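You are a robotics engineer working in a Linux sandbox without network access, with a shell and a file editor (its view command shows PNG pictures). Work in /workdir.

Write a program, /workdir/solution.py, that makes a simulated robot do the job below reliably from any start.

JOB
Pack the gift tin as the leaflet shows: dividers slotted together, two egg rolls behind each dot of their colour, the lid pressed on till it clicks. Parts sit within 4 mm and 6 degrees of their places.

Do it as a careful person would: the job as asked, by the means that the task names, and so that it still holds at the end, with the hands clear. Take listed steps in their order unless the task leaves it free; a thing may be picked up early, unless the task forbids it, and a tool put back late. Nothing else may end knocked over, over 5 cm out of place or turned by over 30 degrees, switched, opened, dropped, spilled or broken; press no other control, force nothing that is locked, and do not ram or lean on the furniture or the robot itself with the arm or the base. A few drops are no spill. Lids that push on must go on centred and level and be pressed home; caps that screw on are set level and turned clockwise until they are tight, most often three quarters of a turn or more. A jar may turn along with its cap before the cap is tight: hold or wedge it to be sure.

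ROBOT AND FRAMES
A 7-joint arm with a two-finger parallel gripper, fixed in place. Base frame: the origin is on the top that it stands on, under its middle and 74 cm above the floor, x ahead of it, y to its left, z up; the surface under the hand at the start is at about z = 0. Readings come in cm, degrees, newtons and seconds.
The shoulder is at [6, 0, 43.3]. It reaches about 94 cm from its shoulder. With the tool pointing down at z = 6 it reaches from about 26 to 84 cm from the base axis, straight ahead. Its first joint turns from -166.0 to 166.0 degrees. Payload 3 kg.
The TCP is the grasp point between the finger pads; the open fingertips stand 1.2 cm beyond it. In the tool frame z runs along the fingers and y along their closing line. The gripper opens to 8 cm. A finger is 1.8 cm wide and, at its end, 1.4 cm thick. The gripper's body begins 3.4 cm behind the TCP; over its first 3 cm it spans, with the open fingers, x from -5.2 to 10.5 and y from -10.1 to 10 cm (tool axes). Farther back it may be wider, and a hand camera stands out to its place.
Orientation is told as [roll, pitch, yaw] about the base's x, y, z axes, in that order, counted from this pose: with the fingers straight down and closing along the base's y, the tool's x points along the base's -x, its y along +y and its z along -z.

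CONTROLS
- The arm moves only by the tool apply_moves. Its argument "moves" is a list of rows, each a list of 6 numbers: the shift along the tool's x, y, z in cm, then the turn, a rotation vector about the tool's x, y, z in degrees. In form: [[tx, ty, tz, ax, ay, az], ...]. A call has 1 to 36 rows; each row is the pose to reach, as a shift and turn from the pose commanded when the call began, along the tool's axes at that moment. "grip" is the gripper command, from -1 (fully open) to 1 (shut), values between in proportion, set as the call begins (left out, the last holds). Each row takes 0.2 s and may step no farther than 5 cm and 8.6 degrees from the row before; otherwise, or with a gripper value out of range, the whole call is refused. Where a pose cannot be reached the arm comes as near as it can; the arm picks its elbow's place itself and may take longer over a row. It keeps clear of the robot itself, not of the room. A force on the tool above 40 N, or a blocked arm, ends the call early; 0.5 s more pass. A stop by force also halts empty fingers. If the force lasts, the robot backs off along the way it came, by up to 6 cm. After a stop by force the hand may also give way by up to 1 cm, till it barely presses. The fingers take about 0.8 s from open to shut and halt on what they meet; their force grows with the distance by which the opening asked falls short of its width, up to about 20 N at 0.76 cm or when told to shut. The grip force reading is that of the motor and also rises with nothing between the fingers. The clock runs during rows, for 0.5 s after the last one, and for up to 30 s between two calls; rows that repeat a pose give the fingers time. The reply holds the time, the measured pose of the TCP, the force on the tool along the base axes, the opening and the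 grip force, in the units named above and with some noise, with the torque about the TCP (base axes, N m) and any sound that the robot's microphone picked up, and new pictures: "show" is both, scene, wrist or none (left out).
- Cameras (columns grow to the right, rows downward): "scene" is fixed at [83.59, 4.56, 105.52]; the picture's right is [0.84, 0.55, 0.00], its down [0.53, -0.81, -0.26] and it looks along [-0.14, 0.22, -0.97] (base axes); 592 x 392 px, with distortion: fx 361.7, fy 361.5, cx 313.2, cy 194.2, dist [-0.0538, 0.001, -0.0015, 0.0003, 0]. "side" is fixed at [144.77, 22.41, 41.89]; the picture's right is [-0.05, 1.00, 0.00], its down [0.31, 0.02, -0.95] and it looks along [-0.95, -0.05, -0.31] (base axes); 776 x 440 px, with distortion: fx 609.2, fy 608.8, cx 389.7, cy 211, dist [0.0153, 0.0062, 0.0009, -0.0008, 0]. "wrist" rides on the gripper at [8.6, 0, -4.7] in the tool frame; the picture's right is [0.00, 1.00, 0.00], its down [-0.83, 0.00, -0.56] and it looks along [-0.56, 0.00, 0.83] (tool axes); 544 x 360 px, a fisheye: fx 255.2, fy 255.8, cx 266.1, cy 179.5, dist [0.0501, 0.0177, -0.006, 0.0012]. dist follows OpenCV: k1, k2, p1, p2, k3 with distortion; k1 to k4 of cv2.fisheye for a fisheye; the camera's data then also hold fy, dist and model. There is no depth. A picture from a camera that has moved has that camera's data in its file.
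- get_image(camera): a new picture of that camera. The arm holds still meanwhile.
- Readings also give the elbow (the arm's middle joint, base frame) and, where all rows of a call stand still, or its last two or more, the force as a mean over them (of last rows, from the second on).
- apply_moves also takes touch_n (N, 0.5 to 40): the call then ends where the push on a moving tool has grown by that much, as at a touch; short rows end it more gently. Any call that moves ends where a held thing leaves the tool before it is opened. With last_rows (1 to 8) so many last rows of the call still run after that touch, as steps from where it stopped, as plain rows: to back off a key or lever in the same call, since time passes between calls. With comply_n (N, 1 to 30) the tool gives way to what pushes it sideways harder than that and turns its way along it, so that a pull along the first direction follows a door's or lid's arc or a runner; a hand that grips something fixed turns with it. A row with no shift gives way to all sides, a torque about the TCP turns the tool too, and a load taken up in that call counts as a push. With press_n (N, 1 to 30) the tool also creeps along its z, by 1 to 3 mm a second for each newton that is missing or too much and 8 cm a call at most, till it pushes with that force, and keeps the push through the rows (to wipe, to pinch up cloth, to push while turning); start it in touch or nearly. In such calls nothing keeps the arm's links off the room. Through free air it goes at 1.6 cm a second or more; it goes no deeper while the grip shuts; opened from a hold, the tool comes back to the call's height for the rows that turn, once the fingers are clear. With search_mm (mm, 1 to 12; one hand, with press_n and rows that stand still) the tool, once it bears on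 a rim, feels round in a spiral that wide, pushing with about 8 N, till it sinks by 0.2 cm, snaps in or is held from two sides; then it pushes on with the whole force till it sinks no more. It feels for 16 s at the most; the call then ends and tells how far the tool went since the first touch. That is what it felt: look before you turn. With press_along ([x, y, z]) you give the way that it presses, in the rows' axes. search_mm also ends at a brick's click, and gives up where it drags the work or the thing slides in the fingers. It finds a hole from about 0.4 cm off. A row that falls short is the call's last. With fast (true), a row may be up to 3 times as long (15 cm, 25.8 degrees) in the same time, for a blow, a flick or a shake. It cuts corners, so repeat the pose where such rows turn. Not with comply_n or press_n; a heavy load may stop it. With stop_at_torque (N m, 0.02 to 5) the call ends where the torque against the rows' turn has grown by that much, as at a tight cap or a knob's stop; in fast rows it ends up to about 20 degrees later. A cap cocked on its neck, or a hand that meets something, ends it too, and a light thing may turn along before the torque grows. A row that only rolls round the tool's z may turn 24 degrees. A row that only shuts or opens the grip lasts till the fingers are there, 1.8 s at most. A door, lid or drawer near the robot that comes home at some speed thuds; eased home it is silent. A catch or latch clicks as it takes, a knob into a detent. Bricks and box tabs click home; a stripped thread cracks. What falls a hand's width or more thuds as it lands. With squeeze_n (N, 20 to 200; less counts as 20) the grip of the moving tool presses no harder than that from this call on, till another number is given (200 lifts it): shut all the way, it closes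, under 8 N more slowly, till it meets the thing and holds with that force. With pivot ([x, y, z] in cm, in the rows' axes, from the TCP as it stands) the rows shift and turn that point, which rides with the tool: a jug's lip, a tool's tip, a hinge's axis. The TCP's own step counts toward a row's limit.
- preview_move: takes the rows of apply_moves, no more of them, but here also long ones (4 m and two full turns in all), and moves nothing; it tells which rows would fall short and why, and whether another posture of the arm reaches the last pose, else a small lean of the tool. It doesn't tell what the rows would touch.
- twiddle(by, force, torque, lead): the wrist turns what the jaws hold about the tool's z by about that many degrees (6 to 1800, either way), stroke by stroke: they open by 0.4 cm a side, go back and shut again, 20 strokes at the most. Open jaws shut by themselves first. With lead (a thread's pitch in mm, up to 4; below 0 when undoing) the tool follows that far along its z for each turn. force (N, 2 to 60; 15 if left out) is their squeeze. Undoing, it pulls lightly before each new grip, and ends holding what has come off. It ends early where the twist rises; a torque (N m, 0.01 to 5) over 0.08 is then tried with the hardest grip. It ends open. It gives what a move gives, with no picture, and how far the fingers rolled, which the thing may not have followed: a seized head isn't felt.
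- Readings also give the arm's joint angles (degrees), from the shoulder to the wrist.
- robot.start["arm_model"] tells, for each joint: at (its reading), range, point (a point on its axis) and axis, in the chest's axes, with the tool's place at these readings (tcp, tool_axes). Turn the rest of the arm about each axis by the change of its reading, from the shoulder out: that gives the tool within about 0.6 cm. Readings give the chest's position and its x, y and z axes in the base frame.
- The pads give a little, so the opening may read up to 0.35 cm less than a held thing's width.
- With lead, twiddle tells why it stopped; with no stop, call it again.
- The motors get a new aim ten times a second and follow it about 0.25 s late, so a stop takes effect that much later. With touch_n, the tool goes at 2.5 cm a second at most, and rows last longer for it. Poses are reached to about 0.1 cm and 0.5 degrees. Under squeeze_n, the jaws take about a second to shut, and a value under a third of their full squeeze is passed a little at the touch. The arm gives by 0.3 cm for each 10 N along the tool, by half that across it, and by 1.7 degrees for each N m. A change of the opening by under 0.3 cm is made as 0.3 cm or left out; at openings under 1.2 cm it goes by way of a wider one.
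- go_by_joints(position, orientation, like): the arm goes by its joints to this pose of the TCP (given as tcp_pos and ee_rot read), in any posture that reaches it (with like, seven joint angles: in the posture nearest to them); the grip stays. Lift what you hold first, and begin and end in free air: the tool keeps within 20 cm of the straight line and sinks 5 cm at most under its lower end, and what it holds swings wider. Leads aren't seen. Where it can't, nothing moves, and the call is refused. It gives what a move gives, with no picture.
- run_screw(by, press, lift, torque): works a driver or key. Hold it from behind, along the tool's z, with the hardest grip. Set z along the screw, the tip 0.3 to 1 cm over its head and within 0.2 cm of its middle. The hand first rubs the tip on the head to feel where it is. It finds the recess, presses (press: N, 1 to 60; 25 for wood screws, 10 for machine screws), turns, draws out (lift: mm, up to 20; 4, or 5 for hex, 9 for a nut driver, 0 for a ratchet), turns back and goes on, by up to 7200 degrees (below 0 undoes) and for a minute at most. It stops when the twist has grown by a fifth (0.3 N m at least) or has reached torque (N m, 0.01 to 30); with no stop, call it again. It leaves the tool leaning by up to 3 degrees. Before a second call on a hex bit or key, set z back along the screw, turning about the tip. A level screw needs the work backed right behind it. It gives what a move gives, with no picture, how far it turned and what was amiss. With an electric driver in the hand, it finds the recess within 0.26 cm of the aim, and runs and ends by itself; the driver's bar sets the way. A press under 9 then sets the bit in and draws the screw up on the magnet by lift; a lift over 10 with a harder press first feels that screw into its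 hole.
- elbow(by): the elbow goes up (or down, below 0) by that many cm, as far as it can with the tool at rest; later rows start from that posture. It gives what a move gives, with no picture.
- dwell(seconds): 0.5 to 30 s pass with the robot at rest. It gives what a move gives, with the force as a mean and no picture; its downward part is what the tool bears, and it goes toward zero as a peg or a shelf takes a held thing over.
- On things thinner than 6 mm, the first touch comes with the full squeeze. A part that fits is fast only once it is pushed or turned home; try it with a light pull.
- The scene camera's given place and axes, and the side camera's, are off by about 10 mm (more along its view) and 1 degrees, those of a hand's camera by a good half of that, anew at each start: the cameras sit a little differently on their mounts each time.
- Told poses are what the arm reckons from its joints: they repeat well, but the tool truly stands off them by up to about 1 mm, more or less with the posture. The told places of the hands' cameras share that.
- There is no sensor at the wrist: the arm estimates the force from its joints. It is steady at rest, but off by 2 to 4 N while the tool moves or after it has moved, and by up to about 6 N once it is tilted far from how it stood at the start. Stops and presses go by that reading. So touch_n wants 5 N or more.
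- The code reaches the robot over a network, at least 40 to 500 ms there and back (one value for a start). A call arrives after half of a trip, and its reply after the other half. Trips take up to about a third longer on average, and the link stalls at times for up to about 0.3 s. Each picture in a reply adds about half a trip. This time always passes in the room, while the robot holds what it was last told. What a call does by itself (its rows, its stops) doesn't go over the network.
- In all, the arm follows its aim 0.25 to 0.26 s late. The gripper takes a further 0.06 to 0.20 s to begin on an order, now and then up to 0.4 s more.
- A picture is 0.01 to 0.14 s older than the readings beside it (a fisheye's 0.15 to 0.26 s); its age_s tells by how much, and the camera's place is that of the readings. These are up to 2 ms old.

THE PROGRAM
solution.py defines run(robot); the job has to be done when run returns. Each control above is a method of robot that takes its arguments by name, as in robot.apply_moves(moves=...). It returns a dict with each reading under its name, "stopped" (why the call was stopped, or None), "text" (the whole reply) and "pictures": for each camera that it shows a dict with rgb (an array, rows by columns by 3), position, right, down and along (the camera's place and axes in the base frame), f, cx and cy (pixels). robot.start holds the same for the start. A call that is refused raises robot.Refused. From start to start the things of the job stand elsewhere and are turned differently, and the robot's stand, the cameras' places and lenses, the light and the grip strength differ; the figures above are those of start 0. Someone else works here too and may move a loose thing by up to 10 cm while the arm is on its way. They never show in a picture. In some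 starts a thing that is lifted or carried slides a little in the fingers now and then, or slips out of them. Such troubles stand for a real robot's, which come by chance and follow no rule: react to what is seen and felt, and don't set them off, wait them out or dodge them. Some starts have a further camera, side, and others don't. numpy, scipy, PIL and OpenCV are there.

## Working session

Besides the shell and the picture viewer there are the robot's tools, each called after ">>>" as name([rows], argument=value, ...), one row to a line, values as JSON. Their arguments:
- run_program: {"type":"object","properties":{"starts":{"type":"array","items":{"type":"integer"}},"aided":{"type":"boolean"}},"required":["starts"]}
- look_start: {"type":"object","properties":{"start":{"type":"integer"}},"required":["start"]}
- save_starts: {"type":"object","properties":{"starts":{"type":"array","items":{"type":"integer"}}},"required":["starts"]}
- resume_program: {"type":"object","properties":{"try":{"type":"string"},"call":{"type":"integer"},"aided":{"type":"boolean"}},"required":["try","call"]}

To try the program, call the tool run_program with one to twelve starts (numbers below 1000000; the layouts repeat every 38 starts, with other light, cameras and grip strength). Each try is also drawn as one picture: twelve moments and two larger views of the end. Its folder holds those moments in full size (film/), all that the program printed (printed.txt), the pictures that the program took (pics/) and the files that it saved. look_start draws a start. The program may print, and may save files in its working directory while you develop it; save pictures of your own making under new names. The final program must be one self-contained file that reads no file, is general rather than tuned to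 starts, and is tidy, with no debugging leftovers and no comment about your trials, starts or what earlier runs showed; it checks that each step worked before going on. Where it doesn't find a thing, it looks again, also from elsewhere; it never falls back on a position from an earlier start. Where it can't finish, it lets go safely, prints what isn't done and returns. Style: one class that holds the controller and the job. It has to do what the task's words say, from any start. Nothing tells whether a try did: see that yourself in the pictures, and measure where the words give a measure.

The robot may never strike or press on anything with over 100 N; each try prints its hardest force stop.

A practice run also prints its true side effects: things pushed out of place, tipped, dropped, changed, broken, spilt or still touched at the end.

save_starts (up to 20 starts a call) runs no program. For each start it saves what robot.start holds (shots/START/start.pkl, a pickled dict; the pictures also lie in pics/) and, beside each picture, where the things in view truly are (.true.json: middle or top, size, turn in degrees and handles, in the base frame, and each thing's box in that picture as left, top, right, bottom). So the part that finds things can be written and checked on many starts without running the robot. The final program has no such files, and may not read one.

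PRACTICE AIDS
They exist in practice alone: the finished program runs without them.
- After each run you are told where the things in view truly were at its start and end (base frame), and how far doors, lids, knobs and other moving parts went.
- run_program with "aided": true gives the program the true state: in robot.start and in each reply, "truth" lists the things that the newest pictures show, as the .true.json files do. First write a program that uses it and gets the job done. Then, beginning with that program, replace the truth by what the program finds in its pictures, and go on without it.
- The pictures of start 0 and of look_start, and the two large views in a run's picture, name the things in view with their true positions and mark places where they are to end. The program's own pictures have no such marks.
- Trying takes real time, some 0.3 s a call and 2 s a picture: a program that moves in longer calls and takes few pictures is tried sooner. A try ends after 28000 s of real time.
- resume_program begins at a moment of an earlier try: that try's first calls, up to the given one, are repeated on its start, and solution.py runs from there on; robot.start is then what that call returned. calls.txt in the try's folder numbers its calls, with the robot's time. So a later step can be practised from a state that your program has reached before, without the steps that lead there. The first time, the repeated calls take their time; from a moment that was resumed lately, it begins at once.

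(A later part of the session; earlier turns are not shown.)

```bash
cd /workdir; cat dev/p3_job.py
```

```text
# ---------------------------------------------------------------- the job

# Jaw openings: on the way to a part, and to let go of it.
JAWS = {"long": (1.8, 1.3), "short": (1.8, 1.3), "roll": (3.4, 3.0), "lid": (8, 8)}
# How far a thing may be expected to stand off: shifts along its axes, then turns about them.
ON_TABLE, IN_STAND = (0.8, 0.8, 0.08, 0.15, 0.15, 3), (0.2, 0.2, 0.08, 0.15, 0.15, 0.6)
# Steps along and across a part by which it is tried aside when it does not go into its seat.
NUDGES = {"long": (0.15, 0.2), "short": (0.45, 0.1), "roll": (0.2, 0.2), "lid": (0.15, 0.15)}
CARRY_HEIGHT = 12.5
NAMES = {"long": "long divider", "short": "short divider", "roll": "roll", "lid": "lid"}


class GiftTinJob:
    """Finds the things, moves the arm and packs the tin. A step that cannot go on raises RuntimeError."""

    def __init__(self, robot):
        self.robot, self.state = robot, robot.start
        self.lens = np.eye(4)    # the hand camera's true place, from its told one
        self.tie = np.eye(4)     # the tool's pose as the hand camera reckons it, from its told one
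        self.opening = self.state["grip_width"]
        self.places = {}         # tin, rack, block, lid, leaflet
        self.known = set()       # the things that have been seen from near by
        self.ruled_out = []      # spots that only looked like a thing from afar
        self.dots = []           # their flavours, from left to right
        self.clicked = False
        self.parts = [dict(kind="short" if k else "long", flavour=None, on="rack", at=slot)
                      for k, slot in enumerate(RACK_SLOTS)]
        self.parts += [dict(kind="roll", flavour=None, on="block", at=hole) for hole in HOLES]
        self.parts += [dict(kind="lid", flavour=None, on="lid", at=np.eye(4))]

    # ------------------------------------------------------------ what is where

    def where(self, part):
        return (self.hand() if part["on"] == "hand" else self.places[part["on"]]) @ part["at"]

    def parts_on(self, name, but=None):
        return [part for part in self.parts if part["on"] == name and part is not but]

    def model(self, name, but=None):
        """A thing's solids in its own frame, with the parts that it holds."""
        solids = {"tin": tin_model, "rack": rack_model, "block": block_model, "leaflet": leaflet_model,
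                  "lid": list, "hand": lambda: finger_model(self.state["grip_width"])}[name]()
        if name == "tin":
            solids += dots_model(self.dots)
        for part in self.parts_on(name, but):
            solids += placed(part["at"], part_model(part["kind"], part["flavour"]))
        return solids

    def obstacles(self, but=None):
        shapes = {"tin": [(10.3, 4.2, (0, 4)), (6.8, 2.75, (0, RIM)), (200, (36, 60), (0, 150))],
                  "rack": [(8, (-3.5, 10.4), (0, 3.4))], "block": [(12, 5.3, (0, 4))], "lid": [],
                  "leaflet": [(21, (14, 17), (0, 25))]}
        found = [obstacle(T, *shape) for name, T in self.places.items() if name != but for shape in shapes[name]]
        if "leaflet" in self.places:
            found.append(obstacle(self.places["leaflet"] @ LEAFLET_FACE, 21, (0, 30.4), (-3, 0)))
        else:
            found.append(obstacle(pose(), 200, 200, (0, 24)))
        for part in self.parts:
            if part["on"] in self.places and part["on"] != but:
                (x, y), r = HALF[part["kind"]], 0.5 * (part["kind"] == "roll")
                found.append(obstacle(self.where(part), x - r, y - r, (r, HEIGHT[part["kind"]] - r), r))
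        return found

    # ------------------------------------------------------------ moving

    def command(self, control, **arguments):
        """Gives an order and keeps the reply."""
        self.state = control(**arguments)
        self.clicked |= "snap" in str(self.state.get("heard"))
        return self.state

    def joints(self):
        return np.array(self.state["joint angles"], float)

    def told_hand(self):
        T = pose(self.state["tcp_pos"])
        T[:3, :3] = Rotation.from_euler("xyz", self.state["ee_rot"], degrees=True).as_matrix()
        return T @ pose(turn=(0, 180, 0))

    def hand(self):
        return self.tie @ self.told_hand()

    def rows(self, goal, step=3.0, lead=(0, 0, 0)):
        """Rows that bring the tool's point lead to where it lies at goal; tiny turns are left out."""
        hand = self.hand()
        turn = six(inv(hand) @ goal)[3:]
        turn *= norm(turn) > 0.45
        shift = (carry(goal, lead) - carry(hand @ pose(turn=turn), lead)) @ hand[:3, :3]
        n = int(np.clip(np.ceil(max(norm(shift) / step, norm(turn) / 7)), 1, 35))
        return [(np.r_[shift, turn] * min(k + 1, n) / n).tolist() for k in range(n + 1)]

    def let_slip(self):
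        """Whether the last call was cut short for a held thing's leaving; a light grip often only seems to."""
        return "left the tool" in (self.state["stopped"] or "")

    def move(self, goal, step=3.0, lead=(0, 0, 0), **options):
        """Goes straight to goal; tells whether nothing stopped the arm."""
        for _ in range(5):
            self.command(self.robot.apply_moves, moves=self.rows(goal, step, lead), **options)
            if not self.let_slip():
                break
        return not self.state["stopped"]

    def settle(self, goal, lead=(0, 0, 0), within=0.05):
        """Goes to goal and corrects until the point lead is there."""
        for k in range(4):
            if not self.move(goal, 0.6 if k else 2.0, lead):
                return False
            if norm((carry(goal, lead) - carry(self.hand(), lead))[:2]) < within:
                break
        return norm(carry(goal, lead) - carry(self.hand(), lead)) < 0.3

    def in_reach(self, *goals):
        """Whether the arm, from its present posture, can follow straight lines through these poses."""
        rows = [self.rows(goal)[-1] for goal in goals]
        return "would fall short" not in self.robot.preview_move(moves=rows)

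    def rest(self, **options):
        return self.command(self.robot.apply_moves, moves=[[0] * 6], **options)

    def jaws(self, opening):
        if opening != self.opening:
            self.rest(grip=1 - opening / 4)
            self.opening = opening

    def squeeze(self):
        """The grip force; a small one is read several times over."""
        force = self.state["gripper_force"]
        return force if force > 1.0 else np.mean([force] + [self.rest()["gripper_force"] for _ in range(3)])

    def grip(self, kind):
        """Shuts on a part. The jaws would crush a roll if asked for a millimetre under its width, so they
        stop short of it and are then asked for a small change, which they make as their least step."""
        if kind != "roll":
            self.rest(grip=1, squeeze_n=200 if kind in ("long", "short") else 20)
            self.opening = self.rest()["grip_width"]
            return
        short_of = 2.155
        for _ in range(4):
            self.jaws(short_of)
            width = self.state["grip_width"]
            for change in (0.19, 0.22, 0.25, 0.28):
                if self.state["grip_width"] > width - 0.1:
                    self.jaws(width - change)
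            if self.squeeze() > 0.55:
                return
            short_of = width - 0.1
            self.jaws(2.7)

    def holding(self, kind):
        """Whether a part is in the fingers. Empty ones read next to no force; a light grip does so only at times."""
        least, most = {"lid": (5.3, 6.6), "roll": (1.5, 2.05)}.get(kind, (0.06, 0.45))
        forces = ((self.rest() if k else self.state)["gripper_force"] for k in range(9))
        return least < self.state["grip_width"] < most and any(force > 0.35 for force in forces)

    def stances(self, low, high):
        """Costs and joint angles of unlike postures at pose high from which the arm gets down to low."""
        a, b = postures(low), postures(high)
        if len(a) == 0 or len(b) == 0:
            return []
        change = np.abs(b[:, None] - a).max(2)
        cost = (strain(a) + (change / 50) ** 2).min(1) + strain(b) + np.abs(b - self.joints()).max(1) / 150
        obstacles = self.obstacles()
        cost[np.minimum(arm_gaps(b, obstacles), arm_gaps(a, obstacles)[change.argmin(1)]) < 1.0] = np.inf
        found = []
        while len(found) < 3 and np.isfinite(cost.min()):
            k = cost.argmin()
            found.append((cost[k] + len(found), b[k]))
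            cost[np.abs(b - b[k]).max(1) < 30] = np.inf
        return found

    def route(self, goal):
        """Postures that lead to the posture goal, with ample room if that can be had; None if none do."""
        obstacles = self.obstacles()
        balls = [HAND_BALLS, finger_balls(self.opening)]
        for part in self.parts_on("hand"):
            balls.append(np.c_[carry(part["at"], part_balls(part["kind"])[:, :3]), part_balls(part["kind"])[:, 3]])

        def gap(q):
            return np.minimum(hand_gaps(links(q)[2], np.vstack(balls), obstacles), arm_gaps(q, obstacles))

        def detours(q):
            T = links(q)[2][0]
            outward = unit((T[:3, 3] - SHOULDER) * (1, 1, 0))
            found = [(0, [])]
            for up, out in ((5, 0), (5, 8), (12, 0), (12, -10), (12, 14), (22, 8), (26, -5)):
                near = postures(pose(outward * out + (0, 0, up)) @ T)
                if len(near):
                    found.append((np.hypot(up, out) + 4, [near[norm(near - q, axis=1).argmin()]]))
            return found

        start = self.joints()
        ends = gap([start, goal])
        pairs = sorted(itertools.product(detours(start), detours(goal)), key=lambda p: p[0][0] + p[1][0])
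        aside = np.linspace(start, goal, 600) + np.random.default_rng(0).normal(0, 12, (600, 7))
        upright = links(aside)[2][:, 2, 2] < links([start, goal])[2][:, 2, 2].max() + 0.12
        aside = aside[upright & (strain(aside) < strain([start, goal]).max() + 1) & (gap(aside) > 6)]
        best = (0.0, None)
        for via in [first + last for (_, first), (_, last) in pairs] + [[q] for q in aside[:120]]:
            stops = [start, *via, goal]
            path = np.vstack([between(a, b) for a, b in zip(stops, stops[1:])])
            points = links(path)[2][:, :3, 3]
            gone = np.r_[0, np.cumsum(norm(np.diff(points, axis=0), axis=1))]
            from_ends = np.array([gone, gone[-1] - gone])
            least, ample = [np.minimum(most, (ends[:, None] + slope * from_ends).min(0) - 0.6)
                            for most, slope in ((2.0, 0.06), (5.5, 0.2))]
            room = gap(path)
            if (room > ample).all():
                return stops[1:]
            if (room > least).all() and 10 + (room - ample).min() > best[0]:
                best = (10 + (room - ample).min(), stops[1:])
        return best[1]

    def swing(self, goal):
        """Goes by the joints toward the posture goal, as far as the robot accepts in one piece.
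        Gives the posture that it aimed at, or None if it did not get there."""
        for share in 0.5 ** np.arange(7):
            path = between(self.joints(), self.joints() + share * (goal - self.joints()))
            tools = links(path)[2]
            points = tools[:, :3, 3]
            bulge = norm(points - np.linspace(points[0], points[-1], len(points)), axis=1).max()
            if bulge > 14 or points[:, 2].min() < min(points[0, 2], points[-1, 2]) - 3.5:
                continue
            turn = Rotation.from_matrix((tools[-1] @ pose(turn=(0, 180, 0)))[:3, :3]).as_euler("xyz", degrees=True)
            try:
                self.command(self.robot.go_by_joints, position=points[-1].tolist(), orientation=turn.tolist(),
                             like=path[-1].tolist())
            except self.robot.Refused:
                if np.abs(path[-1] - path[0]).max() > 20:
                    continue
                if share < 1 or not self.in_reach(tools[-1]):
                    return None
                self.move(tools[-1])
            if self.let_slip():
                return self.joints()
            arrived = not self.state["stopped"] and norm(self.state["tcp_pos"] - points[-1]) < 1.0
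            return path[-1] if arrived else None
        return None

    def travel(self, goal):
        """Goes to the posture goal; plans anew whenever the arm takes another posture than the planned one."""
        stops = self.route(goal)
        for _ in range(30):
            aim = self.swing(stops[0]) if stops else None
            if aim is None:
                return False
            if np.allclose(aim, goal):
                return True
            if np.abs(self.joints() - aim).max() > 6:
                stops = self.route(goal)
            elif np.allclose(aim, stops[0]):
                stops.pop(0)
        return False

    # ------------------------------------------------------------ looking

    def view(self, picture):
        told = frame(picture["right"], picture["down"], picture["along"], picture["position"])
        return dict(picture, rgb=np.asarray(picture["rgb"], np.float32), told=told, camera=told, hidden=[])

    def look(self):
        """A picture from the hand camera, taken at rest."""
        view = self.view(self.rest(show="wrist")["pictures"]["wrist"])
        self.tie = view["told"] @ inv(MOUNT) @ inv(self.told_hand())
        return dict(view, camera=view["told"] @ self.lens, hidden=placed(self.hand(), self.model("hand")))

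    def look_at(self, point, yaws, distance, tilts=(0, 12, 25), aside=0.0):
        """A picture of a point from the handiest of these directions; None if there is none."""
        back = -carry(MOUNT, (aside, 0, distance))
        tools = [downward(point, yaw, tilt) @ pose(back) for yaw in yaws for tilt in tilts]
        room = hand_gaps(tools, np.vstack([HAND_BALLS, finger_balls(self.opening)]), self.obstacles())
        ways = [way for T, gap in zip(tools, room) if gap > 3 for way in self.stances(T, T)]
        for cost, q in sorted(ways, key=lambda way: way[0])[:4]:
            if self.travel(q):
                return self.look()
        return None

    def spot(self, view):
        """Notes the rough places of the things that are still missing and that this picture shows."""
        eye = view["camera"][:3, 3]
        span = max(0.13 * eye[2], 8)
        ticks = np.arange(-40, 111, 2 * span), np.arange(-110, 111, 2 * span)
        spots = [p for p in itertools.product(*ticks) if norm(p) < 100 + span and norm(p - eye[:2]) < 1.3 * eye[2]]
        for name, least, z, turn in (("block", 0.68, 4, 180), ("rack", 0.76, 3, 360), ("tin", 0.55, 4, 180),
                                     ("leaflet", 0.56, 8, 360), ("lid", 0.55, 4, 180)):
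            if name in self.places or {"leaflet": "tin", "lid": "leaflet"}.get(name, name) not in [*self.places, name]:
                continue
            if name == "leaflet":
                sides = [self.places["tin"] @ flat(0, 0, a) @ flat(x, 21, 0) for a in (0, 180) for x in (-11, 11)]
< truncated lines 290-519 >
...            offered.append(q)
                    yield k, q
        yield from spare

    def ways_in(self, kind, grasp, seat):
        """Ways to bring a part, held by this grasp, to its seat: its pose there and the posture over it."""
        seats, lows, way_down = self.releases(kind, grasp, seat)
        for k, q in self.ways(lows, [way_down] * len(lows), [0] * len(lows), None):
            yield seats[k], q

    def onward_cost(self, kind, grasp, seat):
        """How awkward it is at best to bring a part, held by this grasp, to its seat."""
        _, lows, way_down = self.releases(kind, grasp, seat)
        return min(sum(least_strain(tuple(T.round(3).ravel())) for T in (low, raised(low, way_down))) for low in lows)

    def under_hand(self, part):
        """A last look at a loose part, from just over it: whether it still lies where the hand is going."""
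        view, old = self.look(), self.where(part)
        shifts = [(x, 0, 0) for x in np.arange(-12, 13) * 0.6]
        T, share = best_fit(view, part_model(part["kind"]), old, shifts, ON_TABLE, (8, 4, 1.5), view["hidden"])
        return share > 0.38 and norm((T - old)[:2, 3]) < 0.6

    def take(self, part, seat):
        """Takes a part from its place and lifts it; it stays noted there if it has moved or is missed."""
        kind, name = part["kind"], part["on"]
        costs, grasps = zip(*[(cost + self.onward_cost(kind, G, seat), G) for cost, G in self.grasps(kind)])
        source, lift = self.where(part), CARRY_HEIGHT - 1.0 - part["at"][2, 3]
        self.jaws(JAWS[kind][0])
        ways = self.ways([source @ G for G in grasps], [lift] * len(grasps), costs, self.opening)
        for k, q in itertools.islice(((k, q) for k, q in ways if next(self.ways_in(kind, grasps[k], seat), None)), 16):
            grasp = grasps[k]
            if self.travel(q) and self.in_reach(source @ grasp, raised(source @ grasp, lift)):
                break
        else:
            raise RuntimeError(f"there is no way to reach a {NAMES[kind]}")
        if not self.still_there(name, self.look()):
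            return
        goal = self.where(part) @ grasp
        if not (self.settle(raised(goal, HEIGHT[kind] - grasp[2, 3] + 2.2), within=0.1)
                and (kind != "lid" or self.under_hand(part))
                and self.move(goal, 0.5, touch_n=8) and self.settle(goal)):
            self.move(raised(self.hand(), lift))
            return
        at = inv(self.hand()) @ self.where(part)
        if kind == "roll":
            at = at @ flat(0, 0, heading(inv(self.where(part)) @ self.hand() @ pose(turn=(0, 180, 0))))
        if abs(grasp[2, 1]) < 0.05:    # the jaws centre and align a part, unless they take it aslant
            across, in_plane = np.array((0, np.sign(at[1, 1]), 0)), (1, 0, 1)
            at = frame(np.cross(across, at[:3, 2]), across, at[:3, 2] * in_plane, at[:3, 3] * in_plane)
        self.grip(kind)
        part.update(home=(name, part["at"]), taken=(q, goal), on="hand", at=at)
        top = raised(self.hand(), lift)
        if not (self.holding(kind) and self.move(raised(self.hand(), 3.5), 0.5) and self.move(top, 1.5)
                and self.holding(kind)):
            self.jaws(JAWS[kind][0])
            part["on"] = None
            self.move(top)

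    def in_hand(self, part, view):
        """Measures how a divider or the lid sits in the fingers."""
        pads = pose(inv(part["at"])[:3, 3])
        solids, guess = placed(inv(pads), part_model(part["kind"])), self.where(part) @ pads
        others = placed(self.hand(), self.model("hand", part)) + placed(self.places["tin"], self.model("tin"))
        if part["kind"] == "lid":
            slides = itertools.product(np.arange(-3, 4) * 0.45, (0,), np.arange(-4, 1) * 0.45)
            T, share = best_fit(view, solids, guess, slides, (0.5, 0.2, 0.6, 1.0, 6, 1.0), (12, 6, 3, 1.5), others)
        else:
            T, share = fit(view, solids, guess, (0.02, 0.2, 0.02, 1.0, 0.2, 1.0), (3, 1.5), others)
        if share > 0.35:
            part["at"] = inv(self.hand()) @ T @ inv(pads)

    def lower(self, part, S):
        """Lowers the held part into the seat S; tells whether it went in."""
        kind = part["kind"]
        grasp, foot = inv(part["at"]), part["at"][:3, 3]
        goal = self.places["tin"] @ S @ grasp
        mouth = {"long": RIM, "lid": RIM}.get(kind, 9.2) - S[2, 3]
        last = self.release_lift(kind, grasp)
        if not self.settle(raised(goal, 11.0 - S[2, 3]), foot):
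            return False
        for height in (mouth + 0.4, mouth - 1.0, (mouth - 1.0 + last) / 2, last):
            if not self.move(raised(goal, height), 0.4, foot, touch_n=7):
                depth = mouth - (self.where(part) - self.places["tin"] @ S)[2, 3]
                return self.holding(kind) and depth > {"lid": 0.5, "long": 3.0}.get(kind, 2.5)
        return self.holding(kind)

    def put(self, part, seat):
        """Carries the held part to the tin, lowers it into its seat and lets go."""
        kind = part["kind"]
        for S, q in itertools.islice(self.ways_in(kind, inv(part["at"]), seat), 8):
            low = raised(self.places["tin"] @ S @ inv(part["at"]), self.release_lift(kind, inv(part["at"])))
            if self.travel(q) and self.in_reach(low) or not self.holding(kind):
                break
        else:
            raise RuntimeError(f"there is no way to bring a {NAMES[kind]} to the tin")
        above = self.hand()
        for steps in ((0, 0), (0, 0), (1, 0), (-1, 0), (0, 1), (0, -1), (2, 0), (-2, 0), (0, 2), (0, -2)):
            if not self.holding(kind):
                break
            view = self.look()
            if not self.still_there("tin", view):
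                return
            if kind != "roll":
                self.in_hand(part, view)
            if self.lower(part, S @ flat(*np.multiply(steps, NUDGES[kind]), 0)):
                self.jaws(JAWS[kind][1])
                part.update(on="tin", at=S)
                self.move(raised(self.hand(), (above - self.hand())[2, 3]), 2.0)
                return
            self.move(raised(self.hand(), (above - self.hand())[2, 3]), 1.0)
        if self.holding(kind):
            self.set_back(part)
        part["on"] = None

    def shows(self, view, part):
        """Whether a picture shows a part at its noted place. A divider has a light top edge, unlike its empty
        slot; a roll is a ring of its colour round a dark hole."""
        T, name = self.where(part), part["on"]
        if part["kind"] != "roll":
            others = view["hidden"] + placed(self.places[name], self.model(name, part))
            T, share = fit(view, part_model(part["kind"]), T, (0.05, 0.05, 0.3, 1, 1, 1), (4, 2), others)
            crest = sample(view, carry(T, [[(x, 0, HEIGHT[part["kind"]]) for x in np.linspace(-2, 2, 15)]]))
            return share > 0.28 and (part["kind"] == "lid" or np.median(crest) > 90)
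        middles = np.array([(x, y, HEIGHT["roll"]) for x, y in itertools.product(np.linspace(-0.5, 0.5, 11), repeat=2)])
        ring, hole = [tones(sample(view, carry(T, middles[:, None] + r * CIRCLE))) for r in (0.7, 0.22)]
        contrast = np.percentile(ring[..., 0], 20, axis=1) - np.percentile(hole[..., 0], 70, axis=1)
        misfit = norm(np.median(ring, 1) - tones(part["colour"]), axis=1)
        return bool(((contrast > 0.3) & (misfit < 0.35)).any())

    def find(self, part):
        """Whether a part is at its noted place, as seen from up to two sides."""
        for sides in ((45, 225), (135, 315)):
            point = carry(self.where(part), (0, 0, HEIGHT[part["kind"]] - 1))
            yaws = heading(self.where(part)) + np.add.outer(sides, (-20, 0, 20)).ravel()
            view = self.look_at(point, yaws, 20) or self.look()
            self.track(part["on"], view)
            if self.shows(view, part):
                return True
        return False

    def press(self, part, force):
        """Presses on the top of a part in the tin with the shut fingertips; tells whether it is right down."""
        self.jaws(0)
        point = carry(self.where(part), (0, 0, HEIGHT[part["kind"]] + 1.2))
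        yaws = heading(self.places["tin"]) + np.arange(0, 360, 45)
        lows = [downward(point, yaw, tilt) for tilt in (0, 8) for yaw in yaws]
        for k, q in itertools.islice(self.ways(lows, [6] * 16, [0] * 8 + [3] * 8, None), 8):
            if self.travel(q) and self.in_reach(lows[k]):
                if not self.still_there("tin", self.look()):
                    return False
                self.settle(raised(lows[k], 4), within=0.1)
                self.move(raised(lows[k], -1.2), 0.25, touch_n=force)
                height = (self.hand() - lows[k])[2, 3]
                self.move(raised(lows[k], 6), 2.0)
                return abs(height) < 0.3
        raise RuntimeError("there is no way to press on the tin")

    def seated(self, part):
        """Whether a part that was let go sits in its seat: a roll is looked at, the others are pressed home."""
        if part["kind"] == "lid":
            return any(self.press(part, force) and self.clicked for force in (32, 38))
        if part["kind"] != "roll":
            return any(self.press(part, force) for force in (8, 14))
        if not (self.shows(self.look(), part) or self.find(part)):
            part["on"] = None
        return part["on"] is not None

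    def recover(self, part, seat):
        """Finds a part that has left the fingers: where it was taken from, in its seat or, the lid, anywhere."""
        self.jaws(JAWS[part["kind"]][0])
        for part["on"], part["at"] in (part["home"], ("tin", seat)):
            if self.find(part):
                return
        if part["kind"] != "lid":
            part["on"] = None
            raise RuntimeError(f"a {NAMES[part['kind']]} was lost")
        part["on"], part["at"] = part["home"]
        self.known.discard("lid")
        self.read_lid()

    def pack(self, part, seat):
        """Brings a part into its seat, going on from wherever a mishap leaves it."""
        for _ in range(16):
            if part["on"] is None:
                self.recover(part, seat)
            elif part["on"] == "hand":
                self.put(part, seat)
            elif part["on"] != "tin":
                self.take(part, seat)
            elif self.seated(part):
                part["done"] = True
                return
        raise RuntimeError(f"a {NAMES[part['kind']]} could not be seated")

    def rack_shift(self, part):
        """The slide of the rack, by under 4.3 cm and clear of all else, that eases the reach to a part most."""
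        rack, others = self.places["rack"], STAND[1:] + self.obstacles(but="rack")
        outline = np.array([(x, y, 2) for x in np.linspace(-8, 8, 17) for y in np.linspace(-3.5, 10.4, 15)])

        def slide(by):
            return RACK_SLOTS[0] @ flat(*by) @ inv(RACK_SLOTS[0])

        def remoteness(by):
            line = carry(rack @ slide(by) @ part["at"], [(-15, 0, 0), (0, 0, 0), (15, 0, 0)])
            far = norm((line - SHOULDER)[:, :2], axis=1)
            return far[1] + far.max()

        def room(by):
            return gaps(np.c_[carry(rack @ slide(by), outline), np.zeros(len(outline))], others)

        least = min(room((0, 0, 0)) - 0.1, 1.5)
        grid = itertools.product(np.arange(-6, 6.1, 0.5), np.arange(-4, 4.1, 0.5), range(-22, 23, 11))
        slides = [np.array(by) for by in grid
                  if norm(carry(slide(by) - np.eye(4), [(0, 0, 0), (0, 3.5, 0)]), axis=1).max() < 4.3]
        return next(slide(by) for by in sorted(slides, key=remoteness, reverse=True)
                    if all(room(by * share) > least for share in np.linspace(1, 0.15, 7)))

    def draw_out_rack(self, part):
        """Slides the rack a little by its empty holder, so that a divider close by the robot comes into reach."""
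        self.inspect("lid")
        rack, shift, others = self.places["rack"], self.rack_shift(part), self.obstacles(but="rack")
        costs, grasps = zip(*[(tilt / 15, RACK_SLOTS[0] @ downward((x, 0, 1.7), yaw, tilt))
                              for x in (-4, -2, 0, 2, 4) for yaw in (0, 180) for tilt in (0, 10, 20, 30)])
        self.jaws(3.6)
        for k, q in itertools.islice(self.ways([rack @ G for G in grasps], [9] * len(grasps), costs, None), 12):
            end = rack @ shift @ grasps[k]
            if (hand_gaps([end], HAND_BALLS, others)[0] > 1 and self.travel(q)
                    and self.in_reach(rack @ grasps[k], end, raised(end, 9))):
                break
        else:
            return
        if self.still_there("rack", self.look()):
            rack, grasp = self.places["rack"], grasps[k]
            if self.settle(raised(rack @ grasp, 3), within=0.1) and self.move(rack @ grasp, 0.5, touch_n=8):
                self.grip("rack")
                self.move(raised(rack @ shift @ grasp, 0.05), 0.4, touch_n=12)
                self.places["rack"] = self.hand() @ inv(grasp)
                self.jaws(3.6)
            self.move(raised(self.hand(), 9))
            self.inspect("rack")

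    def work(self):
        views = self.calibrate()
        self.read_dots(views)
        self.track_leaflet(views)
        self.inspect("rack")
        long, *shorts = self.parts_on("rack")
        self.pack(long, flat(0, 0, 0, FLOOR))
        shorts.sort(key=lambda part: -norm((self.where(part)[:3, 3] - SHOULDER)[:2]))
        for k, part in enumerate(shorts):
            if k == 2 and norm((self.where(shorts[3])[:3, 3] - SHOULDER)[:2]) < 25:
                self.draw_out_rack(shorts[3])
            self.pack(part, flat((k - 1.5) * PITCH, 0, 90, FLOOR))
        self.read_rolls()
        for k, flavour in enumerate(self.dots):
            for y, part in zip((1.3, -1.3), [p for p in self.parts_on("block") if p["flavour"] == flavour]):
                self.pack(part, flat((k - 2) * PITCH, y, 0, FLOOR))
        self.read_lid()
        self.pack(self.parts[-1], flat(0, 0, 0, 6.2))

    def set_back(self, part):
        """Sets a held part back where it was taken, or else down where the hand is."""
        posture, low = part["taken"]
        if not (self.travel(posture) and self.settle(raised(low, (self.hand() - low)[2, 3]))):
            low = raised(self.hand(), -self.where(part)[2, 3])
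        above = self.hand()
        self.move(low, 0.5, touch_n=6)
        self.jaws(JAWS[part["kind"]][0])
        self.move(raised(self.hand(), (above - self.hand())[2, 3]), 2.0)

    def run(self):
        try:
            self.work()
        except (RuntimeError, self.robot.Refused) as trouble:
            for part in self.parts_on("hand"):
                self.set_back(part)
            left = [f"{part['flavour'] or ''} {NAMES[part['kind']]}".strip()
                    for part in self.parts if "done" not in part]
            print(f"Not done, as {trouble}. Still to be packed: {', '.join(left)}.")
        self.move(raised(self.hand(), 8))


def run(robot):
    GiftTinJob(robot).run()
```

```bash
cd /workdir; cat /tmp/ov.py; cat dev/util.py; cat dev/r3.py; cat dev/build.sh; cat dev/dbg.py
```

```text
import sys; sys.path.insert(0,'/workdir/dev')
from util import *
ims=[]
for L in pickle.load(open('/workdir/runs/038_start116/log.pkl','rb')):
    if 464<L['n']<478:
        v=mkview(L['pic']); v['camera']=v['told']@L['lens']; ims.append(L['pic']['rgb'])
        old=L['places']['lid']; M=part_model('lid'); yaws=heading(old)-90+np.arange(0,180,10)
        T=flat(28.9,36.3,6)
        a,R=search(v,M,old[:2,3],12,yaws); b,R2=search(v,M,T[:2,3],1.5,[0,6,12])
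        print(L['n'],'wide %.2f'%a,six(R)[[0,1,5]],'true %.2f'%b,six(R2)[[0,1,5]],'fit',fit(v,M,T,ON_TABLE)[1])
ims=ims[:6]; ims+=[0*ims[0]]*(6-len(ims))
cv2.imwrite('/workdir/v/ov.png',np.vstack([np.hstack(ims[:3]),np.hstack(ims[3:])])[...,::-1])
import sys,pickle,time
sys.path[:0]=['/workdir','/workdir/dev']
import glob as _g
for _f in sorted(_g.glob('/workdir/dev/p[0-9]_*.py')): exec(compile(open(_f).read(),_f,'exec'))
from mont import mont
from tru import truth,start
np.set_printoptions(precision=2,suppress=True,linewidth=200)
def mkview(p,h=None):
    v=dict(p); v['rgb']=np.asarray(p['rgb'],np.float32); v['told']=frame(p['right'],p['down'],p['along'],p['position'])
    v['camera']=v['told'] if h is None else v['told']@pose(h[:3],h[3:]); return v
def logs(run,cam='wrist'):
    return [r for r in pickle.load(open('/workdir/runs/'+run+'/log.pkl','rb')) if cam in r['pictures']]
H0=np.array([0.01,-0.64,-0.63,0.38,0.35,0.01])
def draw(view,solids,T,s=3,pad=15,others=(),reach=1.5):
    match=match_edges(view,solids,T,reach,others)
    im=cv2.resize(np.clip(view['rgb']*1.2,0,255).astype(np.uint8),None,fx=s,fy=s,interpolation=cv2.INTER_CUBIC)
    uv=project(view,carry(T,match[0])); m=misses(view,match,T)
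    for (u,v),w,e in zip(uv,match[3],m):
        c=(0,0,255) if w<0.3 else (0,255,0) if abs(e)<0.5 else (255,255,0) if abs(e)<1 else (255,0,0)
        cv2.circle(im,(int((u+.5)*s*16-8),int((v+.5)*s*16-8)),16,c,-1,cv2.LINE_AA,4)
    if not len(uv): return im
    a=np.maximum(uv.min(0)-pad,0).astype(int)*s;b=(uv.max(0)+pad).astype(int)*s
    return im[a[1]:b[1],a[0]:b[0]]
ARR=['green tea','plain','strawberry','black sesame','cocoa','cocoa','black sesame','plain','green tea','strawberry']
LAY={**pickle.load(open('/workdir/dev/lay0.pkl','rb')),**pickle.load(open('/workdir/dev/lay1.pkl','rb'))}
from util import *
class R: pass
def restore(run,n):
    L=[r for r in pickle.load(open('/workdir/runs/'+run+'/log.pkl','rb')) if r['n']<=n][-1]
    T=[r for r in pickle.load(open('/workdir/runs/'+run+'/trace.pkl','rb')) if r['n']<=n][-1]
    r=R(); r.start=T; j=GiftTinJob(r); j.places=L['places']; j.parts=L['parts']; j.lens=L['lens']; j.dots=L['dots']; j.opening=0; return j
if __name__=='__main__':
  for run,n,kind in (('008_start30',94,'short'),('008_start24',96,'short'),('008_start1',129,'short'),('008_start27',30,'long')):
    j=restore(run,n); P=min([p for p in j.parts if p['kind']==kind],key=lambda p:norm((j.where(p)-j.hand())[:2,3]))
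    at=inv(j.hand())@raised(j.where(P),9.8); P.update(on='hand',at=at)
    print(run,j.joints().round(),six(j.places['tin']))
    k=len(j.parts_on('tin'))-1
    for S,q in j.ways_in(kind,inv(at),flat((k-1.5)*PITCH,0,90,FLOOR) if kind=='short' else flat(0,0,0,FLOOR)):
        st=j.route(q); print('  goal',q.round(), 'route',None if st is None else [s.round().tolist() for s in st[:-1]])
        if st is not None:
            path=between(j.joints(),st[0]); e,w,T=links(path); print(np.c_[path,T[:,:3,3],np.degrees(np.arccos(-T[:,2,2]))][::max(1,len(path)//6)].round())
#!/bin/bash
cd /workdir
if [ "$1" = final ]; then cat dev/p[0-9]_*.py > solution.py; else cat dev/p[0-9]_*.py dev/dbg.py > solution.py; [ -n "$1" ] && cat "$1" >> solution.py; fi
python -c "import ast;ast.parse(open('solution.py').read())" && wc -l solution.py


# ---- development hooks
import pickle, time, traceback
np.set_printoptions(precision=2, suppress=True, linewidth=200)
_fit, _search, _names = fit, search, name_flavours
LOG = []; TRACE = []
_print = print
_out = []
def print(*a):
    if not _out: _out.append(open('log.txt', 'w'))
    _print(*a, file=_out[0], flush=True)
class Spy:
    def __init__(s, r): s.r = r; s.start = r.start; s.Refused = r.Refused; s.n = 0; s.truth = {}
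    def __getattr__(s, name):
        def call(**k):
            s.n += 1
            try: o = getattr(s.r, name)(**k)
            except s.Refused as e:
                print('  #%d REFUSED %s %s' % (s.n, name, str(e)[:30]), np.array(TRACE[-1]['joint angles']).round() if TRACE else '', np.round(k.get('like', 0))); raise
            if name == 'preview_move':
                if 'would fall short' in o: print('  #%d preview: %s' % (s.n, o['text'][:260]))
            elif name != 'get_image':
                m = k.get('moves')
                if VERB or o['stopped'] and k.get('touch_n') != 8 or o.get('heard') or 'out of reach' in o['text']:
                    print('  #%d %s t%.0f %s p%s F%s w%.2f/%.1f %s %s %s' % (s.n, name[:5], o['clock'], np.array(m[-1]) if m else np.array(o['joint angles']).round(), np.array(o['tcp_pos']), np.array(o['force']), o['grip_width'], o['gripper_force'], (o['stopped'] or '')[:90], o.get('heard', ''), 'OUT OF REACH' * ('out of reach' in o['text'])))
                if name == 'go_by_joints' and np.abs(np.array(o['joint angles']) - k['like']).max() > 8: print('  #%d posture differs' % s.n, np.array(k['like']).round(), np.array(o['joint angles']).round())
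            if 'truth' in o: s.truth = o['truth']
            if name != 'preview_move' and 'tcp_pos' in o:
                TRACE.append(dict(n=s.n, name=name, args=k, **{a: b for a, b in o.items() if a != 'pictures'}))
            return o
        return call
class Dev(GiftTinJob):
    def note(s, *a): print('[#%d t%.0f]' % (s.robot.n, s.state['clock']), *a)
    def true(s, part):
        c = carry(s.where(part), (0, 0, HEIGHT[part['kind']] / 2)); key = part['kind'] if part['kind'] != 'roll' else part['flavour'] + ' egg'
        T = [t for t in s.robot.truth if key in t['name']]
        if not T: return ''
        t = min(T, key=lambda t: norm(t['centre'] - c)); W = s.where(part)
        return 'true-belief %s dyaw %.1f tilt %s(%.1f)' % ((t['centre'] - c) @ W[:3, :3], 0 if part['kind'] == 'roll' else (t['yaw'] - heading(W) + 90) % 180 - 90, t['tilt'], np.degrees(np.arccos(min(1, W[2, 2]))))
    def look(s):
        v = super().look(); v['n'] = s.robot.n
        LOG.append(dict(n=s.robot.n, pic=s.state['pictures']['wrist'], lens=s.lens, hand=s.hand(), places=dict(s.places), parts=[dict(p) for p in s.parts], dots=s.dots, truth=s.robot.truth, state={k: v for k, v in s.state.items() if k not in ('pictures', 'truth')}))
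        return v
    def spot(s, view):
        t = time.process_time(); super().spot(view); s.note('spot', view['model'], {k: six(v)[[0, 1, 5]].round(0).tolist() for k, v in s.places.items()}, '%.0fs' % (time.process_time() - t))
    def calibrate(s):
        v = super().calibrate(); s.note('calibrate', len(v), 'lens', six(s.lens), 'tin', six(s.places['tin'])); return v
    def track(s, name, view, anew=False):
        a = s.places[name]; FITS.clear(); ok = super().track(name, view, anew)
        s.note('track', name, 'anew' * anew, ok, FITS, six(inv(a) @ s.places[name])); return ok
    def track_leaflet(s, views):
        a = s.places['leaflet']; FITS.clear(); super().track_leaflet(views); s.note('leaflet', FITS, six(inv(a) @ s.places['leaflet']))
    def take(s, part, seat):
        s.note('TAKE', part['kind'], part['flavour'], s.where(part)[:3, 3]); super().take(part, seat)
        s.note('taken', part['on'], 'w', s.state['grip_width'], s.state['gripper_force'], 'tilt %.0f' % np.degrees(np.arcsin(s.hand()[2, 0])), inv(part['at'])[:3, 3], s.joints().round())
    def in_hand(s, part, view):
        FITS.clear(); a = part['at']; b = s.true(part); r = super().in_hand(part, view); s.note('in_hand', FITS, six(inv(a) @ part['at']), '| before', b, '| after', s.true(part)); return r
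    def shows(s, view, part):
        FITS.clear(); r = super().shows(view, part); x = ''
        if part['kind'] == 'roll':
            T = s.where(part); middles = np.array([(x, y, HEIGHT["roll"]) for x, y in itertools.product(np.linspace(-0.5, 0.5, 11), repeat=2)])
            ring, hole = [tones(sample(view, carry(T, middles[:, None] + r * CIRCLE))) for r in (0.7, 0.22)]
            contrast = np.nan_to_num(np.percentile(ring[..., 0], 20, axis=1) - np.percentile(hole[..., 0], 70, axis=1)); k = contrast.argmax()
            x = 'c%.2f m%.2f %s' % (contrast[k], norm(np.median(ring[k], 0) - tones(part["colour"])), middles[k, :2])
        s.note('shows', part['on'], r, FITS, x, s.true(part)); return r
    def grip(s, kind):
        n = len(TRACE); super().grip(kind)
        if kind == 'roll': s.note('grip', ' '.join('%.2f/%.1f%s' % (r['grip_width'], r['gripper_force'], '!' * bool(r['stopped'])) for r in TRACE[n:]))
    def draw_out_rack(s, part):
        a = s.places['rack']; s.note('DRAW OUT', s.where(part)[:2, 3]); super().draw_out_rack(part); s.note('DRAWN', six(inv(a) @ s.places['rack']), s.where(part)[:2, 3])
    def press(s, *a):
        r = super().press(*a); s.note('press' if r else 'PRESS', r, 'z', TRACE[-2]['tcp_pos'][2], s.true(a[0])); return r
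    def lower(s, *a):
        if a[0]['kind'] == 'roll': s.note('lower', s.true(a[0]))
        r = super().lower(*a)
        if not r: s.note('LOWER FAILED')
        return r
    def recover(s, part, seat):
        s.note('RECOVER', part['kind']); return super().recover(part, seat)
    def route(s, goal):
        r = super().route(goal)
        if r is None: s.note('no route')
        return r
FITS = []
def fit(*a, **k):
    r = _fit(*a, **k); FITS.append(round(r[1], 2)); FITS[:] = FITS if len(FITS) < 4 else [max(FITS)]; return r
def name_flavours(c):
    r = _names(c); print('   flavours', [n[:2] for n in r[0]], round(float(r[1]), 2)); return r
VERB = False
LIMIT = 900
def run(robot):
    import faulthandler; faulthandler.dump_traceback_later(LIMIT, exit=True, file=open('hang.txt', 'w'))
    job = Dev(Spy(robot))
    try: job.run()
    except Exception: print(traceback.format_exc()); _print(traceback.format_exc()[-500:])
    job.note('END'); pickle.dump(LOG, open('log.pkl', 'wb')); pickle.dump(TRACE, open('trace.pkl', 'wb')); faulthandler.cancel_dump_traceback_later()
```

```bash
cd /workdir; sed -n 272,525p dev/p3_job.py
```

```text
        ways = [way for T, gap in zip(tools, room) if gap > 3 for way in self.stances(T, T)]
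        for cost, q in sorted(ways, key=lambda way: way[0])[:4]:
            if self.travel(q):
                return self.look()
        return None

    def spot(self, view):
        """Notes the rough places of the things that are still missing and that this picture shows."""
        eye = view["camera"][:3, 3]
        span = max(0.13 * eye[2], 8)
        ticks = np.arange(-40, 111, 2 * span), np.arange(-110, 111, 2 * span)
        spots = [p for p in itertools.product(*ticks) if norm(p) < 100 + span and norm(p - eye[:2]) < 1.3 * eye[2]]
        for name, least, z, turn in (("block", 0.68, 4, 180), ("rack", 0.76, 3, 360), ("tin", 0.55, 4, 180),
                                     ("leaflet", 0.56, 8, 360), ("lid", 0.55, 4, 180)):
            if name in self.places or {"leaflet": "tin", "lid": "leaflet"}.get(name, name) not in [*self.places, name]:
                continue
            if name == "leaflet":
                sides = [self.places["tin"] @ flat(0, 0, a) @ flat(x, 21, 0) for a in (0, 180) for x in (-11, 11)]
                tiles = [(T[:2, 3], heading(T) + np.arange(-24, 25, 8)) for T in sides]
                found = scan(view, self.model(name), tiles, 12, 1.0, z)
            else:
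                found = scan(view, self.model(name), [(p, np.arange(0, turn, 15)) for p in spots], span, 0.5, z)
            for likeness, T in found:
                taken = [P for other, P in self.places.items() if other != "leaflet"]
                taken += [P for other, P in self.ruled_out if other == name]
                printed = name == "lid" and np.isfinite(cast(
                    placed(self.places["leaflet"], leaflet_model()), eye, unit(carry(T, [(0, 0, z)]) - eye))[1][0])
                if likeness > least and not printed and all(norm((P - T)[:2, 3]) > 7 for P in taken):
                    self.places[name] = T
                    break

    def survey(self):
        """Looks from one high pose after another until every thing has a place."""
        for azimuth in (None, 20, 75, -35, 50, -10, 105, -70):
            if len(self.places) == 5:
                return
            if azimuth is not None:
                point = carry(flat(SHOULDER[0], 0, azimuth), (45, 0, 0))
                view = self.look_at(point, [azimuth], 56, (12, 20))
                if view is None:
                    continue
            self.spot(self.view(self.robot.get_image(camera="scene")["pictures"]["scene"]))
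            if azimuth is not None:
                self.spot(view)
        if len(self.places) < 5:
            raise RuntimeError("not found: " + ", ".join({"tin", "rack", "block", "lid", "leaflet"} - set(self.places)))

    def track(self, name, view, anew=False):
        """Measures a thing's pose in a hand camera's picture; tells whether it was found near its place."""
        solids, old = self.model(name), self.places[name]
        if name == "tin" and not anew:
            T, share = fit(view, solids, old, IN_STAND, others=view["hidden"])
            if share > 0.25:
                self.places[name] = T
            return share > 0.25 or self.parts[-1]["on"] == "hand"    # the held lid may hide the tin
        shifts = [(x, 0, 0) for x in (np.arange(-3, 4) * 0.8 if name == "lid" else (0,))]
        T, share = (old, 0.0) if anew else best_fit(view, solids, old, shifts, ON_TABLE, others=view["hidden"])
        yaws = heading(old) - 90 + np.arange(0, 360 if name == "rack" and name not in self.known else 180, 10)
        for step, span in [((0, 0), 12)] + [(step, 5) for step in itertools.product((-5.5, 5.5), repeat=2)]:
            if share > 0.55 and (name != "lid" or any(step)):
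                break
            _, rough = search(view, solids, old[:2, 3] + step, span, yaws)
            _, rough = search(view, solids, rough[:2, 3], 1.5, heading(rough) + np.arange(-6, 7, 3), 0.4)
            moved, better = best_fit(view, solids, rough, shifts, ON_TABLE, others=view["hidden"])
            if better > max(share + 0.06, 0.5 * any(step)):
                T, share = moved, better
        if share > 0.38:
            self.places[name] = flat(T[0, 3], T[1, 3], heading(T), T[2, 3])
        return share > 0.38

    def inspect(self, name, yaws=range(0, 360, 30)):
        """Finds a thing from near by, from several sides if need be; gives the picture."""
        for _ in range(4):
            self.survey()
            point = carry(self.places[name], (0, 3.5 * (name == "rack"), 4))
            for distance in (27, 34):
                view = self.look_at(point, yaws, distance, (-10, 0, 12, 25))
                if view and self.track(name, view, anew=True):
                    self.known.add(name)
                    return view
                yaws = heading(self.hand()) + np.array([-90, -60, 60, 90])
            if name not in self.known:
                self.ruled_out.append((name, self.places.pop(name)))
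                yaws = range(0, 360, 30)
        raise RuntimeError(f"the {name} was not found")

    def still_there(self, name, view):
        """Whether a thing is where the arm was sent to it; if not, its new place is found."""
        old = self.places[name]
        if not self.track(name, view):
            self.inspect(name)
            return False
        change = six(inv(old) @ self.places[name])
        return norm(change[:2]) < 1.0 and abs(change[5]) < 5

    def calibrate(self):
        """Looks at the tin from all round; from that, finds it and how the hand camera sits on its mount."""
        for _ in range(3):
            self.survey()
            views, matches, tin = [], [], self.places["tin"]
            for yaw, tilt, aside in ((0, 25, 5), (90, 0, -5), (135, 15, 6), (180, 25, -5), (270, 0, 5), (315, 15, -6)):
                yaws = heading(tin) + yaw + np.array([-15, 0, 15])
                view = self.look_at(carry(tin, (0, 0, 5)), yaws, 24, [tilt], aside)
                if view is None:
                    continue
                likeness, T = search(view, tin_model(), tin[:2, 3], 6, heading(tin) + np.arange(-12, 13, 3), 0.4)
                T, share = fit(view, tin_model(), T, (1, 1, 1, 1, 1, 3), (7, 4, 2), view["hidden"])
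                if likeness > 0.55 and share > 0.45:
                    tin = flat(T[0, 3], T[1, 3], heading(T))
                    views.append(view)
                    matches.append(match_edges(view, tin_model(), T, 2, view["hidden"]))
                elif not views:
                    break
            if len(views) >= 4:
                break
            self.ruled_out.append(("tin", self.places.pop("tin")))
            self.places.pop("leaflet")
        else:
            raise RuntimeError("the tin was not found")
        return self.adjust(views, matches, tin)

    def adjust(self, views, matches, tin):
        """Fits the camera's mount and the tin's place to the tin's edges, then to the finger pads' as well."""
        tools = [view["told"] @ inv(MOUNT) for view in views]

        def poses(x):
            return [pose(slack) @ tin @ flat(*x[6:9]) for slack in x[9:].reshape(-1, 3)] + tools

        x, doubt = np.zeros(9 + 3 * len(views)), np.r_[[1.5] * 6, 2, 2, 3, [0.03] * 3 * len(views)]
        for scale, reach in ((30, 0), (4, 0), (1, 6), (4, 2), (1, 0), (0.8, 0)):
            x = solve(lambda v: np.concatenate([misses(view, match, T, view["told"] @ pose(v[:3], v[3:6]))
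                                                for view, match, T in zip(views * 2, matches, poses(v))]),
                      np.concatenate([match[3] for match in matches]), doubt, x, scale)
            self.lens = pose(x[:3], x[3:6])
            views = [dict(view, camera=view["told"] @ self.lens) for view in views]
            if reach:
                matches = [match_edges(view, tin_model(), T, 1.5, view["hidden"]) for view, T in zip(views, poses(x))]
                matches += [match_edges(view, pad_model(), T, reach) for view, T in zip(views, tools)]
        self.places["tin"] = tin @ flat(*x[6:9])
        self.known.add("tin")
        return views

    def read_dots(self, views):
        """Finds the tin's front and the flavour of each dot on it."""
        readings = []
        for view, turn in itertools.product(views, (0, 180)):
            T = self.places["tin"] @ flat(0, 0, turn)
            if unit(carry(inv(T), view["camera"][:3, 3]) - DOTS[2])[1] < -0.25:
                patch = [(u, 0, v) for u in (-0.3, 0, 0.3) for v in (-0.3, 0, 0.3)]
                colours = np.median(sample(view, carry(T, DOTS[:, None] + patch)), 1)
                if np.isfinite(colours).all():
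                    readings.append((*name_flavours(colours), T))
        if not readings or min(r[1] for r in readings) > 0.3:
            raise RuntimeError("the dots on the tin could not be read")
        self.dots, _, self.places["tin"] = min(readings, key=lambda r: r[1])

    def ring_colours(self, view, rolls):
        """The colours of these rolls' top rings; NaN for those that are mostly hidden."""
        ring = 0.72 * CIRCLE + (0, 0, HEIGHT["roll"])
        points, eye = np.array([carry(self.where(roll), ring) for roll in rolls]), view["camera"][:3, 3]
        colours = sample(view, points)
        hidden = np.isfinite(cast(view["hidden"], eye, unit(points - eye).reshape(-1, 3))[1]).reshape(len(rolls), -1)
        clear = ~hidden & np.isfinite(colours[..., 0])
        return np.array([np.percentile(colour[seen], 65, axis=0) if seen.mean() > 0.9 else UNKNOWN
                         for colour, seen in zip(colours, clear)])

    def read_rolls(self):
        """Tells the flavour of each roll in the block, from as many sides as that takes."""
        rolls, seen = self.parts_on("block"), []
        for turn in (0, 60, -60, 120, 180):
            yaws = heading(self.hand()) + turn + np.arange(-20, 21, 20) if seen else range(0, 360, 30)
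            seen.append(self.ring_colours(self.inspect("block", yaws), rolls))
            if np.isfinite(seen).any(0).all():
                flavours, misfit = name_flavours(np.nanmedian(seen, 0))
                if misfit < 0.3 + 0.02 * len(seen):
                    for roll, flavour, colour in zip(rolls, flavours, np.nanmedian(seen, 0)):
                        roll.update(flavour=flavour, colour=colour)
                    return
        raise RuntimeError("the rolls' flavours could not be told")

    def read_lid(self):
        """Finds the lid and which way round it lies: its large lettering is on the far half."""
        view = self.inspect("lid")
        self.track_leaflet([view])
        lid = self.places["lid"]
        band = [[(x, y, HEIGHT["lid"]) for x in np.linspace(-4.8, 4.8, 120)] for y in np.linspace(0.2, 1.3, 8)]
        halves = [sample(view, carry(lid @ flat(0, 0, turn), band))[..., 0] for turn in (0, 180)]
        lettering = [np.nanstd(half - cv2.blur(half, (25, 1))) for half in halves]
        self.places["lid"] = lid @ flat(0, 0, 180 * int(np.argmax(lettering)))

    def track_leaflet(self, views):
        for view in views:
            T = self.places["leaflet"]
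            likeness, T = search(view, leaflet_model(), T[:2, 3], 10, heading(T) + np.arange(-20, 21, 4), 0.8, 6)
            T, share = fit(view, leaflet_model(), T, (1, 1, 0.05, 0.1, 0.1, 3), (8, 4, 3), view["hidden"])
            if likeness > 0.5:
                self.places["leaflet"] = T
                return

    # ------------------------------------------------------------ taking and setting parts

    def grasps(self, kind):
        """Pairs of a cost and a tool pose in the part's frame; deep grasps are the safer ones."""
        if kind == "roll":
            return [(tilt / 15 + z - 7, downward((0, 0, z), yaw, tilt)) for yaw in range(0, 360, 15)
                    for tilt in (0, 12, 22, 30, 38, 46) for z in ((7.0, 8.0) if tilt else (7.0,))]
        if kind == "lid":
            return [(abs(tilt) / 8 + abs(x) / 2 + abs(z - 2.9) + abs(roll) / 2, downward((x, 0, z), yaw, tilt, roll))
                    for yaw in (0, 180) for tilt in (0, 12) for x in (-3.5, -2, 0, 2, 3.5) for z in (2.9, 3.6)
                    for roll in (-14, -7, 0, 7, 14)]
        tilts = (0, 10, 18) if kind == "long" else (-20, -10, 0, 12, 22, 30, 36, 42, 48, 55, 65)
        return [(abs(tilt) / 25 + 1.5 * (z - 6.2) + 1.5 * abs(x), downward((x, 0, z), yaw, tilt)) for yaw in (0, 180)
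                for tilt in tilts for z in (6.2, 7.1, 7.7) for x in ((0,) if kind == "long" else (-1.6, 0, 1.6))]

    def releases(self, kind, grasp, seat):
        """The ways in which a part may stand in its seat, the tool's poses for letting go, and the way down to them."""
        turns = {"roll": range(0, 360, 15), "lid": (0,)}.get(kind, (0, 180))
        seats, lift = [seat @ flat(0, 0, turn) for turn in turns], self.release_lift(kind, grasp)
        return seats, raised(self.places["tin"] @ seats @ grasp, lift), CARRY_HEIGHT - seat[2, 3] - lift

    def release_lift(self, kind, grasp):
        """How far over its seat a part is let go, so that the fingertips keep above what is in the tin."""
        if kind in ("long", "lid"):
            return 0.0
        dip = 1.2 * abs(grasp[2, 2]) + 0.9 * abs(grasp[2, 0])
        return HEIGHT[kind] + 0.25 + dip - grasp[2, 3]

    def ways(self, lows, lifts, costs, fingers):
        """Of these tool poses, those that can be reached from above: index and posture over it.
        The best come first, but postures like one that was offered before come last."""
        obstacles = self.obstacles()
        found = []
        for k, (low, lift) in enumerate(zip(lows, lifts)):
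            column = [raised(low, z) for z in np.linspace(0, lift, 4)]
            gap = hand_gaps(column, HAND_BALLS, obstacles).min()
            if gap > 0.2 and (fingers is None or hand_gaps(column, finger_balls(fingers), obstacles).min() > 0.1):
                a, b = postures(low), postures(column[-1])
                if len(a) and len(b) and np.isfinite(costs[k]):
                    extra = costs[k] + 4 * max(1.2 - gap, 0)
                    found.append((extra + strain(a).min() + (strain(b) + np.abs(b - self.joints()).max(1) / 150).min(),
                                  k, column[-1]))
        offered, spare = [], []
        for _, k, high in sorted(found, key=lambda way: way[0]):
            for n, (_, q) in enumerate(self.stances(lows[k], high)):
                if n or any(np.abs(q - other)[:6].max() < 5 and abs(q - other)[6] < 50 for other in offered):
                    spare.append((k, q))
                else:
                    offered.append(q)
                    yield k, q
        yield from spare

    def ways_in(self, kind, grasp, seat):
        """Ways to bring a part, held by this grasp, to its seat: its pose there and the posture over it."""
        seats, lows, way_down = self.releases(kind, grasp, seat)
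```

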